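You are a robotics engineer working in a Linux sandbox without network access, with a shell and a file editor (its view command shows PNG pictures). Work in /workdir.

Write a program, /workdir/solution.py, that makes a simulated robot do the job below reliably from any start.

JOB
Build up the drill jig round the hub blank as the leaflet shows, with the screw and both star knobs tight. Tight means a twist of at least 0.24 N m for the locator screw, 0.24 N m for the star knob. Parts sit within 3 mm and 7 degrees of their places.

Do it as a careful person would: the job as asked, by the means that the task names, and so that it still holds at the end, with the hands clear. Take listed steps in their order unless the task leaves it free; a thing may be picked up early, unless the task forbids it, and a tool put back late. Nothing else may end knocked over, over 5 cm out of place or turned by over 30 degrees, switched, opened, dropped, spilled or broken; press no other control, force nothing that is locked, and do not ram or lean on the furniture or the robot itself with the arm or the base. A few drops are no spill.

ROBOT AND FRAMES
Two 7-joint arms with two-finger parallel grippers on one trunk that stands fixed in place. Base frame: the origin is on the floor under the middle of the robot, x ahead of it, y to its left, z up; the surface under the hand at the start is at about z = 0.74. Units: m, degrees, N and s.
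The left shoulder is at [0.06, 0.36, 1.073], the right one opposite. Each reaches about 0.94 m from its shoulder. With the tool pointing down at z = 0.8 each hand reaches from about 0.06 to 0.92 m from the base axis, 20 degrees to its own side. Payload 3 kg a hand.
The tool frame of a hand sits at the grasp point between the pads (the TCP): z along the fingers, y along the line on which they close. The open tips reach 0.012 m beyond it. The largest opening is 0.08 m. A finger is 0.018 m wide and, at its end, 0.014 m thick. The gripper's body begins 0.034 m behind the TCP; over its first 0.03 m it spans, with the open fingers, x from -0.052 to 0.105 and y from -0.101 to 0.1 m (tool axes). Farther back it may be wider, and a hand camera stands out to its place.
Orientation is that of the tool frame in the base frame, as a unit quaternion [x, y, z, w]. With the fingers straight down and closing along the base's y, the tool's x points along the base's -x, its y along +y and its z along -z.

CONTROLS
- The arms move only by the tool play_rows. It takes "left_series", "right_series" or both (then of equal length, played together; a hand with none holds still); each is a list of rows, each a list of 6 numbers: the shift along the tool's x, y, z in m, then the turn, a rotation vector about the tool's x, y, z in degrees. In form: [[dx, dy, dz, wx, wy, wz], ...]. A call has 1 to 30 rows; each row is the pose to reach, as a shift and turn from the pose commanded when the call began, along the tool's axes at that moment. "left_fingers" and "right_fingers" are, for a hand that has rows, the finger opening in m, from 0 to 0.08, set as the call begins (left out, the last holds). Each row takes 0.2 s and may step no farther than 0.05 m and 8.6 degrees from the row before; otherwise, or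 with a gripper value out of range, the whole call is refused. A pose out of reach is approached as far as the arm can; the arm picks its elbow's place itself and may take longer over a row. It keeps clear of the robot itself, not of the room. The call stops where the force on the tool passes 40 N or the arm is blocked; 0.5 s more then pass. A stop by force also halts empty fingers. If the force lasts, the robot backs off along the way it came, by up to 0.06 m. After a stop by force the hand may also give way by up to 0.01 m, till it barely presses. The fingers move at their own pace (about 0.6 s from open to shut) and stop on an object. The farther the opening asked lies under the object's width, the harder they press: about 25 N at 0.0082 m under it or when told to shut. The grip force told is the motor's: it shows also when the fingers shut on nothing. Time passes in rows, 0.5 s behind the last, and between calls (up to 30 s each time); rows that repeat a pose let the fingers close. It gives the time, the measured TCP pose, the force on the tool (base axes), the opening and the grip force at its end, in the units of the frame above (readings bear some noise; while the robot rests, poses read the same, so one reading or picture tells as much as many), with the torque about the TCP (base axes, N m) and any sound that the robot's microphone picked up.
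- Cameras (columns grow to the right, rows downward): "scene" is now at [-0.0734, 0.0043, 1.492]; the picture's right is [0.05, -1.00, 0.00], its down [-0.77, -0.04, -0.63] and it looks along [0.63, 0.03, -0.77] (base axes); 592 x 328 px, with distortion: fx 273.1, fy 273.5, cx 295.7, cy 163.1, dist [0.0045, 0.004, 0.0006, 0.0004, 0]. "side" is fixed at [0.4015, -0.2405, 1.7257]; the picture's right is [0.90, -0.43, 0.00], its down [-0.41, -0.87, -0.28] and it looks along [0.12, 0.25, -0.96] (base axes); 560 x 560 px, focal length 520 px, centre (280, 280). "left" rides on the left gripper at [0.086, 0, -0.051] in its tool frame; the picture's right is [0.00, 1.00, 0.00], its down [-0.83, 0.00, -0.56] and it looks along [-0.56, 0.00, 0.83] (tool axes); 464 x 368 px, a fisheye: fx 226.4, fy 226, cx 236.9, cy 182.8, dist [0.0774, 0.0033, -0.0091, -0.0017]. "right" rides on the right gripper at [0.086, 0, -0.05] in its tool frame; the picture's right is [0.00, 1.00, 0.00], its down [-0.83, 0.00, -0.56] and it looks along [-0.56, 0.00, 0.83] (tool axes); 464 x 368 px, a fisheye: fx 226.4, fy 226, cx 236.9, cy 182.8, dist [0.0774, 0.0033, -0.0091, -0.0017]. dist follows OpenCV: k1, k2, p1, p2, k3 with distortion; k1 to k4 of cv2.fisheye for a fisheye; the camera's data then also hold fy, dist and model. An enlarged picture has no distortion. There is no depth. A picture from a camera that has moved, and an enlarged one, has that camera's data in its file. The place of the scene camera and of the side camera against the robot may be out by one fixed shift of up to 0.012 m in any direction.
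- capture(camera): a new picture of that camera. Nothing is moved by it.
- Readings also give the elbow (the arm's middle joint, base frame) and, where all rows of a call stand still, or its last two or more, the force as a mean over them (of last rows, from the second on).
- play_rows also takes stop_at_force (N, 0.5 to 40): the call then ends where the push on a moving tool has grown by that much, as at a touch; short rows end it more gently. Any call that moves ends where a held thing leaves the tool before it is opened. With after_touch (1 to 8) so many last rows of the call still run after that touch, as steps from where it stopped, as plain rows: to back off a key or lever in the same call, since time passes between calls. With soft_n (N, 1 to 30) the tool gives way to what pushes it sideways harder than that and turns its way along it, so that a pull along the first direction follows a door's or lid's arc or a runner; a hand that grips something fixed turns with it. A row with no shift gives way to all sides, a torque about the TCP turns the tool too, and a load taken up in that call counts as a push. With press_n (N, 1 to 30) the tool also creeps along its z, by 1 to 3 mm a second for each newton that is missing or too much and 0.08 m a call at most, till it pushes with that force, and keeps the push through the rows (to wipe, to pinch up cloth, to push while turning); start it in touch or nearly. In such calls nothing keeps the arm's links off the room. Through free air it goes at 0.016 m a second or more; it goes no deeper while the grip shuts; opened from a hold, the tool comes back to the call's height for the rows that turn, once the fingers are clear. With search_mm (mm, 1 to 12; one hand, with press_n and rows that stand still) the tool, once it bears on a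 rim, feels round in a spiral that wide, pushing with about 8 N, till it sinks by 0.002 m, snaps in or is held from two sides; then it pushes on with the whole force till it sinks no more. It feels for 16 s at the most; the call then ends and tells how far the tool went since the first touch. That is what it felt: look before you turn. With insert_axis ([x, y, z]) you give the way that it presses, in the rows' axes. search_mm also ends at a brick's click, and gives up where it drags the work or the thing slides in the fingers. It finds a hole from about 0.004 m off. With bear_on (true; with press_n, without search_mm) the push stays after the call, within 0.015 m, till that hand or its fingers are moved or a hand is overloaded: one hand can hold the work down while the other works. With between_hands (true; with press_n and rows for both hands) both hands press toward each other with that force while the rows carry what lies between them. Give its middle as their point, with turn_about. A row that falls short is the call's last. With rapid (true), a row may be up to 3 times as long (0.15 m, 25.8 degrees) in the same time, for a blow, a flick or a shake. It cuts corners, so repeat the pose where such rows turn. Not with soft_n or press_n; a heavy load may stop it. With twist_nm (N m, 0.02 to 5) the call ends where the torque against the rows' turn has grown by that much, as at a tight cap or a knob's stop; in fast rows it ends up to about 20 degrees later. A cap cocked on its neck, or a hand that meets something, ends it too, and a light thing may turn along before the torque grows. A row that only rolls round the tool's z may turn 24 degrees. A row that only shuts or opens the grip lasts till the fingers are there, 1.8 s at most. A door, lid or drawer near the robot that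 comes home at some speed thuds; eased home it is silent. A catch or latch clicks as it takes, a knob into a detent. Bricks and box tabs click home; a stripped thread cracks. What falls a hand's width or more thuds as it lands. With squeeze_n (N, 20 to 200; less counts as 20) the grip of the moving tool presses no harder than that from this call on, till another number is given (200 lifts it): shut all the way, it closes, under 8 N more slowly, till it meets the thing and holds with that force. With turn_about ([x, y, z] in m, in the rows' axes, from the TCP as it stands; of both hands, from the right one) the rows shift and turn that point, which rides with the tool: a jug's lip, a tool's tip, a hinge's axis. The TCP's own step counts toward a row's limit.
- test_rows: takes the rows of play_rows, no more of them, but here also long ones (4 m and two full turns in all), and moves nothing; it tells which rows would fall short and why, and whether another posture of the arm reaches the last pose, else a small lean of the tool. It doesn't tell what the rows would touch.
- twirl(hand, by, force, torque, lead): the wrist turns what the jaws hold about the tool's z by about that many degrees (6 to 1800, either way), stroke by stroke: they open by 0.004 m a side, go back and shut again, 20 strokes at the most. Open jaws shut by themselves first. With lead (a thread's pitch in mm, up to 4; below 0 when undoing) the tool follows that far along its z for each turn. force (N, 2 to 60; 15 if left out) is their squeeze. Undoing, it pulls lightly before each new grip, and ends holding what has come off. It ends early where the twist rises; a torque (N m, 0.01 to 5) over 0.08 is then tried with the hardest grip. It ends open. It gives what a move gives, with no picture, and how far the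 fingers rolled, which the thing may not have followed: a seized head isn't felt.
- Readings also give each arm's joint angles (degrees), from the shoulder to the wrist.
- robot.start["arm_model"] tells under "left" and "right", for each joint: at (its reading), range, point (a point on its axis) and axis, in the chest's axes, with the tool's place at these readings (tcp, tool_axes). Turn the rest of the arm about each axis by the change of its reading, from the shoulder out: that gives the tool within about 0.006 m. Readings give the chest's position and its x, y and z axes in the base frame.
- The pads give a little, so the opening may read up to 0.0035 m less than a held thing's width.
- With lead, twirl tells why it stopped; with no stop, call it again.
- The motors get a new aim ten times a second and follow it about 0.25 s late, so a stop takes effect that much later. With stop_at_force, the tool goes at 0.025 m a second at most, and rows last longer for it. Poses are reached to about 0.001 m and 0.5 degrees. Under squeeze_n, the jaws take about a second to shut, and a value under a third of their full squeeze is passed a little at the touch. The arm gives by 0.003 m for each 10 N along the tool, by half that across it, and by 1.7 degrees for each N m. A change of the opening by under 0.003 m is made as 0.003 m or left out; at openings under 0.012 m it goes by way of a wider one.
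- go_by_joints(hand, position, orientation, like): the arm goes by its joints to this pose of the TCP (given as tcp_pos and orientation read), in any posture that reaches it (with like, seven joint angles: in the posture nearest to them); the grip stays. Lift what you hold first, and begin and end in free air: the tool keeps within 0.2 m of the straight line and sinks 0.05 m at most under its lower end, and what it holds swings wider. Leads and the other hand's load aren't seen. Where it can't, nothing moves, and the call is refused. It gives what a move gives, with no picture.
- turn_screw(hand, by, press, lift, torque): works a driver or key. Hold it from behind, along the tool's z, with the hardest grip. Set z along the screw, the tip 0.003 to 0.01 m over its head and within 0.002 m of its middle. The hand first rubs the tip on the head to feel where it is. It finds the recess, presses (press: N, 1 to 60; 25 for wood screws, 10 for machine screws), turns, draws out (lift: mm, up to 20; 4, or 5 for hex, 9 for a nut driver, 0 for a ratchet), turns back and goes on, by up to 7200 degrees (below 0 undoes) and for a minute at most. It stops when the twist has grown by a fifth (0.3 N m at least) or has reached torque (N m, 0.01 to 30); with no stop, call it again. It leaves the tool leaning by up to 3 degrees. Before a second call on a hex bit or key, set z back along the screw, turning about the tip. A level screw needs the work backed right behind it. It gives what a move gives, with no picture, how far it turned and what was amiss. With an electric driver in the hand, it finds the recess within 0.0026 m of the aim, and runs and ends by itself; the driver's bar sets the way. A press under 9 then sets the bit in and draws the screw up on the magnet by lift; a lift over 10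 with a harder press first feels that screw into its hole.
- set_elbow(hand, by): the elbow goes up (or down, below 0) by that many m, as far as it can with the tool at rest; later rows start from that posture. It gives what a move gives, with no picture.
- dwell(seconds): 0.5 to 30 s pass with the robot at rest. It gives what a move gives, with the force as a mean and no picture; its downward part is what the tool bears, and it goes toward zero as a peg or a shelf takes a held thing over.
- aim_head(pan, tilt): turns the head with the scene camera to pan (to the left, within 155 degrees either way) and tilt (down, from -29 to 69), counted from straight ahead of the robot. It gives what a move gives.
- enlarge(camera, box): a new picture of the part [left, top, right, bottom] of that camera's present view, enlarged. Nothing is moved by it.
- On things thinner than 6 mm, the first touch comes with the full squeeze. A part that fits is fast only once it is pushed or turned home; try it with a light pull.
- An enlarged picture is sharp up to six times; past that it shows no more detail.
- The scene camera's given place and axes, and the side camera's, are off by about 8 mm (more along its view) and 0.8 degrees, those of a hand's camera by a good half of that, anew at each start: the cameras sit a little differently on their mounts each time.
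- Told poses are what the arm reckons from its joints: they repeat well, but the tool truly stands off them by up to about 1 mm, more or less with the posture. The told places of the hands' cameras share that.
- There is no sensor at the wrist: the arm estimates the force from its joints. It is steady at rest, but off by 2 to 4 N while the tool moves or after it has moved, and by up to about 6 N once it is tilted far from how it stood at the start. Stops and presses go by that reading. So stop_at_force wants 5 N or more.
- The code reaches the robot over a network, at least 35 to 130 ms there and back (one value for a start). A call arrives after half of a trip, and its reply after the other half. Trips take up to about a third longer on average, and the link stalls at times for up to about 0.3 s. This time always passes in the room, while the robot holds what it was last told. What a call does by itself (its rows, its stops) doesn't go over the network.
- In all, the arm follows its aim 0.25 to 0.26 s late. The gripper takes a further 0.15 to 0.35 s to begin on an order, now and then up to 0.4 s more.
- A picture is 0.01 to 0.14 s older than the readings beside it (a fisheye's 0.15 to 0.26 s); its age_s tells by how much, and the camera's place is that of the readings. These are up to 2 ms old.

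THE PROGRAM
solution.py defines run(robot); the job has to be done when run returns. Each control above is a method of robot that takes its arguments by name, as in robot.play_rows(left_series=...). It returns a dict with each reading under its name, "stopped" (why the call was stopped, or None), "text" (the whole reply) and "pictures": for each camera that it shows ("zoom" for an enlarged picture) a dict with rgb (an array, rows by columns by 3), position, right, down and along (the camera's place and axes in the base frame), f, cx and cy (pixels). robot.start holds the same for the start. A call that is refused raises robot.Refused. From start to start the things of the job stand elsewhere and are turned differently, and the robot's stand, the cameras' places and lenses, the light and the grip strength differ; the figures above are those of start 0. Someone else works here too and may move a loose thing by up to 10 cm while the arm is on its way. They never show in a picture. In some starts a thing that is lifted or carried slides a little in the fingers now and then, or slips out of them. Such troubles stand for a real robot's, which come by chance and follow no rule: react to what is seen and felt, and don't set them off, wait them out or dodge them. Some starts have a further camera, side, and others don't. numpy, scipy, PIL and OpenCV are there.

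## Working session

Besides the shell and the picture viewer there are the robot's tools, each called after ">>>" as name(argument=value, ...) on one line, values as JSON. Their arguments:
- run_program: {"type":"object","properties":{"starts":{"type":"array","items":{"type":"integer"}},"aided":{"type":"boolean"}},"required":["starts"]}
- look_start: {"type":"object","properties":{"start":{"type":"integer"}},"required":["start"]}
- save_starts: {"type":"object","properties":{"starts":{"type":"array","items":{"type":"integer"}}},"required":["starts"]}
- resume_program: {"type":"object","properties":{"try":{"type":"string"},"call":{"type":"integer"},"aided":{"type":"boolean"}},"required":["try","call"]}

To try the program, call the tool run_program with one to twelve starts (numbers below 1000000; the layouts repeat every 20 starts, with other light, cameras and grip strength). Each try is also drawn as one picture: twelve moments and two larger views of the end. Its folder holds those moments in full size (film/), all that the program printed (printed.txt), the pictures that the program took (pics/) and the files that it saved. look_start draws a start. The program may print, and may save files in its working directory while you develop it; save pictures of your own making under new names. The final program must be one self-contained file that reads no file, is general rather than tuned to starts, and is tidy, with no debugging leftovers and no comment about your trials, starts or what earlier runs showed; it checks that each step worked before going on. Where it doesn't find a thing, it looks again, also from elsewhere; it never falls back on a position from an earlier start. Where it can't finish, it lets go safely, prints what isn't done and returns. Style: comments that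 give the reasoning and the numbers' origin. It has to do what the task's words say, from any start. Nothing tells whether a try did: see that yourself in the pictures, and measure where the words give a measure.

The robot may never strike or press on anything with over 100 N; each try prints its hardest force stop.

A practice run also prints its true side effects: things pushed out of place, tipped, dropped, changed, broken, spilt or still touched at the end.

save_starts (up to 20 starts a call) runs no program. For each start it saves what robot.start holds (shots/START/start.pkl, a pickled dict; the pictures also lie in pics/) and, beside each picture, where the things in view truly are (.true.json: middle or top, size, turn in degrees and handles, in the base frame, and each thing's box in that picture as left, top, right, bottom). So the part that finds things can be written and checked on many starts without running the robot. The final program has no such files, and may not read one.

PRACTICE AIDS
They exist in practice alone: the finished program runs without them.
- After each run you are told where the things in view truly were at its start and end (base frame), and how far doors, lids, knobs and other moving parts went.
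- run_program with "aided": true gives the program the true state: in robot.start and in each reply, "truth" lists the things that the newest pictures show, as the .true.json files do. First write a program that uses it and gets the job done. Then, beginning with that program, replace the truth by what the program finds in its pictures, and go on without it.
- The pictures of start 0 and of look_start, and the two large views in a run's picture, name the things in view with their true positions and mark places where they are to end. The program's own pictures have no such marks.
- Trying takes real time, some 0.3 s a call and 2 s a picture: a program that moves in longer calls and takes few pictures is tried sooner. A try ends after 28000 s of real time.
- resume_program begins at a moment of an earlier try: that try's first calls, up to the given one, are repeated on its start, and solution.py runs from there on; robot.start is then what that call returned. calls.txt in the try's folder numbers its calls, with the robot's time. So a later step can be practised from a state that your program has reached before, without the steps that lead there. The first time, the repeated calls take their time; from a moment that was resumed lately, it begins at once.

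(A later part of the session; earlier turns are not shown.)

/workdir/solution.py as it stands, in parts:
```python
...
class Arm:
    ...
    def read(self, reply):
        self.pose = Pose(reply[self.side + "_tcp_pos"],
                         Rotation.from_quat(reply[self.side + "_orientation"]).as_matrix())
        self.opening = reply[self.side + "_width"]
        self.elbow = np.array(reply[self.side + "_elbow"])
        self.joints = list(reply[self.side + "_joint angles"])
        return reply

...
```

>>> resume_program(try="041_start1203", call=116)

```text
start 1203: the program ran to its end; ended at 336 s after 11 calls; force stops 0; side effects: none; picture: runs/043_start1203/film.png
truly, at the start (base frame, m): jig base middle [0.635, 0.06, 0.783], turned -90.0 degrees; centre locator middle [0.632, 0.309, 0.753], turned -42.0 degrees; rest button middle [0.754, -0.083, 0.749], turned 88.0 degrees; rest button middle [0.498, -0.065, 0.749], turned -62.0 degrees; rest button middle [0.77, -0.183, 0.749], turned 52.0 degrees; hub blank middle [0.725, 0.213, 0.754], turned -89.0 degrees; bush plate middle [0.438, 0.218, 0.759], turned 107.0 degrees; spacer sleeve middle [0.598, 0.194, 0.761], turned -13.0 degrees; spacer sleeve middle [0.403, -0.03, 0.761], turned -168.0 degrees; large drill bush middle [0.683, -0.211, 0.751], turned 47.0 degrees; large drill bush middle [0.638, -0.218, 0.751], turned 17.0 degrees; small drill bush middle [0.43, 0.06, 0.751], turned 122.0 degrees; small drill bush middle [0.746, -0.019, 0.751], turned -163.0 degrees; locator screw middle [0.77, 0.031, 0.761], turned -16.0 degrees; star knob middle [0.524, 0.028, 0.751], turned 48.0 degrees; star knob middle [0.478, -0.224, 0.751], turned 136.0 degrees
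truly, at the end (base frame, m): jig base middle [0.635, 0.06, 0.783], turned -90.0 degrees; centre locator middle [0.635, 0.061, 0.77], turned -94.0 degrees; rest button middle [0.754, -0.083, 0.749], turned 88.0 degrees; rest button middle [0.498, -0.065, 0.749], turned -62.0 degrees; rest button middle [0.77, -0.183, 0.749], turned 52.0 degrees; hub blank middle [0.725, 0.213, 0.754], turned -89.0 degrees; bush plate middle [0.438, 0.218, 0.759], turned 107.0 degrees; spacer sleeve middle [0.598, 0.194, 0.761], turned -13.0 degrees; spacer sleeve middle [0.403, -0.03, 0.761], turned -168.0 degrees; large drill bush middle [0.683, -0.211, 0.751], turned 47.0 degrees; large drill bush middle [0.638, -0.218, 0.751], turned 17.0 degrees; small drill bush middle [0.43, 0.06, 0.751], turned 122.0 degrees; small drill bush middle [0.646, -0.309, 0.751], turned -133.0 degrees; locator screw middle [0.635, 0.06, 0.77], turned 49.0 degrees; star knob middle [0.524, 0.028, 0.751], turned 48.0 degrees; star knob middle [0.478, -0.224, 0.751], turned 136.0 degrees
start [-32.5, 89.2, 86.8, 98.7, -89.5, 86.9, -208.8] [0.371  0.4599 1.0731] 157.34046076776826
play_rows 319.2 [0.6365, 0.0646, 0.9674] [-31, 89, 102, 96, -87, 102, -209] 1.1 left hand out of reach, approached as far as the arm can: row 4 (row 4: joint 7 at its end (1 is at the shoulder); short by 0.012 m and 0.0 degrees) / left joints allow a
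the left arm was stopped: the pose is out of reach
play_rows 320.9 [0.6367, 0.0651, 0.9923] [-29, 91, 107, 95, -90, 107, -209] 1.09 left joints allow a turn about the tool's z of: [0.0, -320.0]
play_rows 321.7 [0.6368, 0.0651, 0.9921] [-29, 91, 107, 95, -90, 107, -209] 1.09 left joints allow a turn about the tool's z of: [0.0, -320.0]
play_rows 322.4 [0.6368, 0.0651, 0.9921] [-29, 91, 107, 95, -90, 107, -209] 1.09 left joints allow a turn about the tool's z of: [0.0, -320.0]
play_rows 324.2 [0.6373, 0.0649, 0.9916] [-32, 78, 96, 95, -77, 95, -90] 1.15 left joints allow a turn about the tool's z of: [120.0, -230.0]
set_elbow 326.7 [0.6372, 0.0646, 0.9928] [11, 23, 18, 100, -8, 58, -122] 1.33 left hand out of reach, approached as far as the arm can: row 1
play_rows 327.7 [0.6372, 0.0646, 0.9925] [11, 23, 18, 100, -8, 59, -122] 1.33 left joints allow a turn about the tool's z of: [90.0, -250.0]
play_rows 332.0 [0.5421, 0.3502, 1.0476] [-1, -10, 3, 133, 0, 56, -4] 1.4 left joints allow a turn about the tool's z of: [210.0, -120.0]
play_rows 333.2 [0.5401, 0.3605, 1.0504] [-2, -10, 2, 134, 1, 56, -1] 1.4 left joints allow a turn about the tool's z of: [210.0, -120.0]
go_by_joints 333.9 [0.5402, 0.3604, 1.0503] [-2, -10, 2, 134, 1, 56, -1] 1.4 
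play_rows 335.8 [0.3495, 0.4996, 1.0517] [-13, -42, -12, 159, -9, 63, -18] 1.36 left joints allow a turn about the tool's z of: [240.0, -200.0]
parked
```

```bash
cd /workdir; cat src/*.py > solution.py; cut -c1-200 runs/043_start1203/printed.txt
```

```text
start [-32.5, 89.2, 86.8, 98.7, -89.5, 86.9, -208.8] [0.371  0.4599 1.0731] 157.34046076776826
play_rows 319.2 [0.6365, 0.0646, 0.9674] [-31, 89, 102, 96, -87, 102, -209] 1.1 left hand out of reach, approached as far as the arm can: row 4 (row 4: joint 7 at its end (1 is at the shoulder); short
the left arm was stopped: the pose is out of reach
play_rows 320.9 [0.6367, 0.0651, 0.9923] [-29, 91, 107, 95, -90, 107, -209] 1.09 left joints allow a turn about the tool's z of: [0.0, -320.0]
play_rows 321.7 [0.6368, 0.0651, 0.9921] [-29, 91, 107, 95, -90, 107, -209] 1.09 left joints allow a turn about the tool's z of: [0.0, -320.0]
play_rows 322.4 [0.6368, 0.0651, 0.9921] [-29, 91, 107, 95, -90, 107, -209] 1.09 left joints allow a turn about the tool's z of: [0.0, -320.0]
play_rows 324.2 [0.6373, 0.0649, 0.9916] [-32, 78, 96, 95, -77, 95, -90] 1.15 left joints allow a turn about the tool's z of: [120.0, -230.0]
set_elbow 326.7 [0.6372, 0.0646, 0.9928] [11, 23, 18, 100, -8, 58, -122] 1.33 left hand out of reach, approached as far as the arm can: row 1
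play_rows 327.7 [0.6372, 0.0646, 0.9925] [11, 23, 18, 100, -8, 59, -122] 1.33 left joints allow a turn about the tool's z of: [90.0, -250.0]
play_rows 332.0 [0.5421, 0.3502, 1.0476] [-1, -10, 3, 133, 0, 56, -4] 1.4 left joints allow a turn about the tool's z of: [210.0, -120.0]
play_rows 333.2 [0.5401, 0.3605, 1.0504] [-2, -10, 2, 134, 1, 56, -1] 1.4 left joints allow a turn about the tool's z of: [210.0, -120.0]
go_by_joints 333.9 [0.5402, 0.3604, 1.0503] [-2, -10, 2, 134, 1, 56, -1] 1.4 
play_rows 335.8 [0.3495, 0.4996, 1.0517] [-13, -42, -12, 159, -9, 63, -18] 1.36 left joints allow a turn about the tool's z of: [240.0, -200.0]
parked
```

```bash
cd /workdir; cat src/*.py > solution.py; python3 -c "exec(open('/workdir/solution.py').read())"; md5sum solution.py; mkdir -p dev/src_044; cp src/*.py dev/src_044/; grep -nE "open\(|pickle|truth|glob" solution.py
```

```text
45531c81c54826ec07c38b907b5e5378  solution.py
```

>>> run_program(starts=[1303])

```text
start 1303: the program ran to its end; ended at 1154 s after 462 calls; force stops 0; side effects: none; picture: runs/044_start1303/film.png
truly, at the start (base frame, m): jig base middle [0.635, 0.06, 0.783], turned -90.0 degrees; centre locator middle [0.632, 0.309, 0.753], turned -42.0 degrees; rest button middle [0.754, -0.084, 0.749], turned 88.0 degrees; rest button middle [0.498, -0.065, 0.749], turned -62.0 degrees; rest button middle [0.77, -0.183, 0.749], turned 52.0 degrees; hub blank middle [0.725, 0.213, 0.754], turned -89.0 degrees; bush plate middle [0.438, 0.217, 0.759], turned 107.0 degrees; spacer sleeve middle [0.599, 0.194, 0.761], turned -13.0 degrees; spacer sleeve middle [0.403, -0.03, 0.761], turned -168.0 degrees; large drill bush middle [0.683, -0.212, 0.751], turned 47.0 degrees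; large drill bush middle [0.638, -0.218, 0.751], turned 17.0 degrees; small drill bush middle [0.43, 0.059, 0.751], turned 122.0 degrees; small drill bush middle [0.746, -0.019, 0.751], turned -163.0 degrees; locator screw middle [0.77, 0.031, 0.761], turned -16.0 degrees; star knob middle [0.524, 0.028, 0.751], turned 48.0 degrees; star knob middle [0.478, -0.224, 0.751], turned 136.0 degrees
truly, at the end (base frame, m): jig base middle [0.634, 0.06, 0.783], turned -91.0 degrees; centre locator middle [0.634, 0.06, 0.77], turned -93.0 degrees; rest button middle [0.616, 0.029, 0.76], turned 149.0 degrees; rest button middle [0.616, 0.091, 0.76], turned -135.0 degrees; rest button middle [0.669, 0.059, 0.76], turned 13.0 degrees; hub blank middle [0.634, 0.059, 0.784], turned -103.0 degrees; bush plate middle [0.634, 0.059, 0.82], turned 89.0 degrees; spacer sleeve middle [0.633, -0.012, 0.781], turned -34.0 degrees; spacer sleeve middle [0.635, 0.132, 0.781], turned -165.0 degrees; large drill bush middle [0.609, 0.085, 0.814], turned 94.0 degrees; large drill bush middle [0.658, 0.034, 0.814], turned 67.0 degrees; small drill bush middle [0.609, 0.035, 0.814], turned 112.0 degrees; small drill bush middle [0.659, 0.084, 0.814], turned -114.0 degrees; locator screw middle [0.634, 0.06, 0.77], turned 26.0 degrees; star knob middle [0.633, -0.012, 0.825], turned 132.0 degrees; star knob middle [0.634, 0.132, 0.825], turned -157.0 degrees
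The jig is built.
```

```bash
cd /workdir; md5sum solution.py
```

```text
45531c81c54826ec07c38b907b5e5378  solution.py
```

View /workdir/runs/044_start1303/film.png

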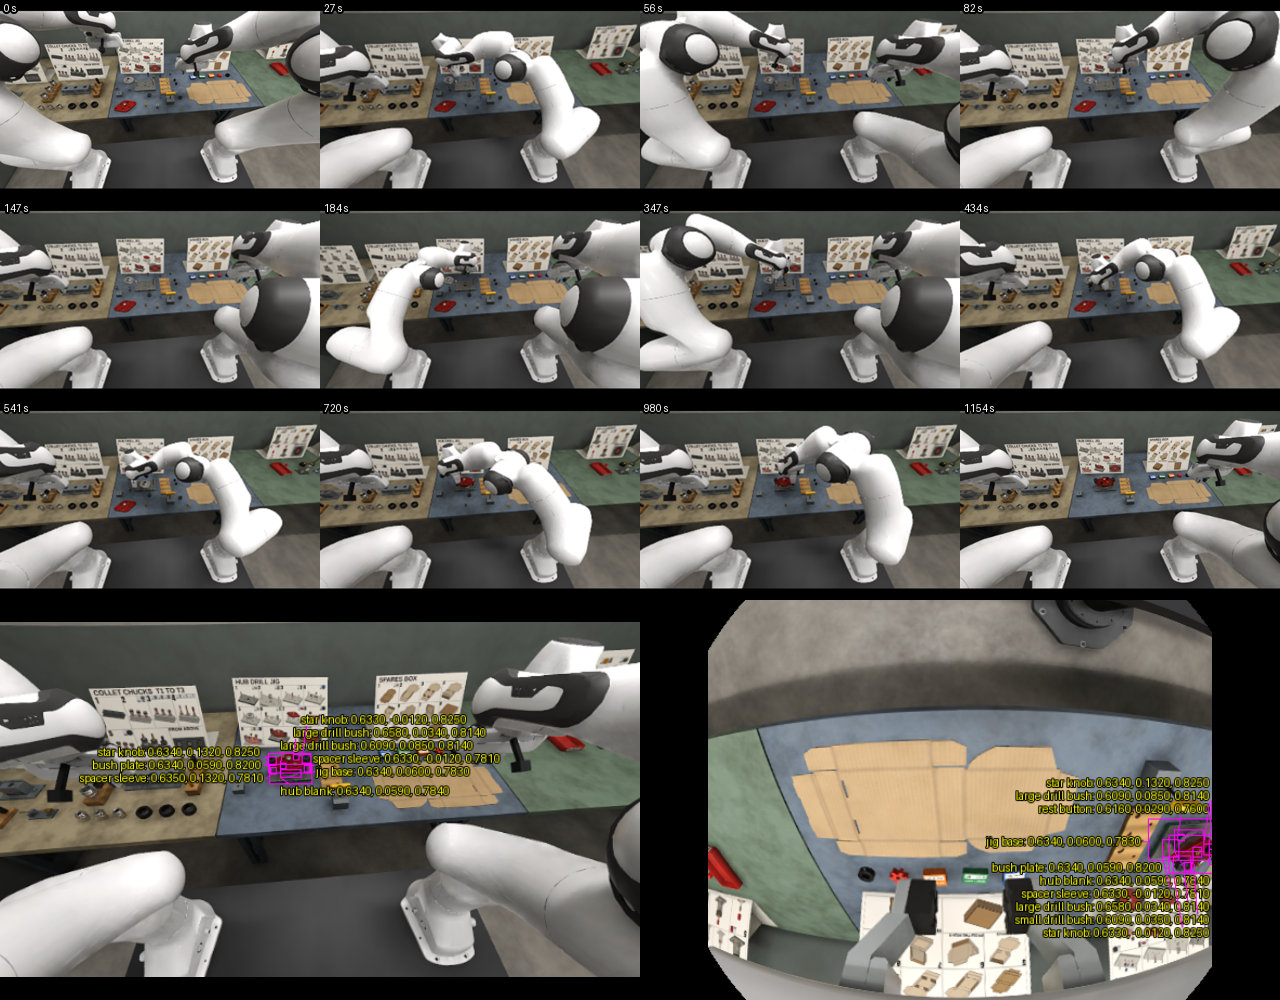

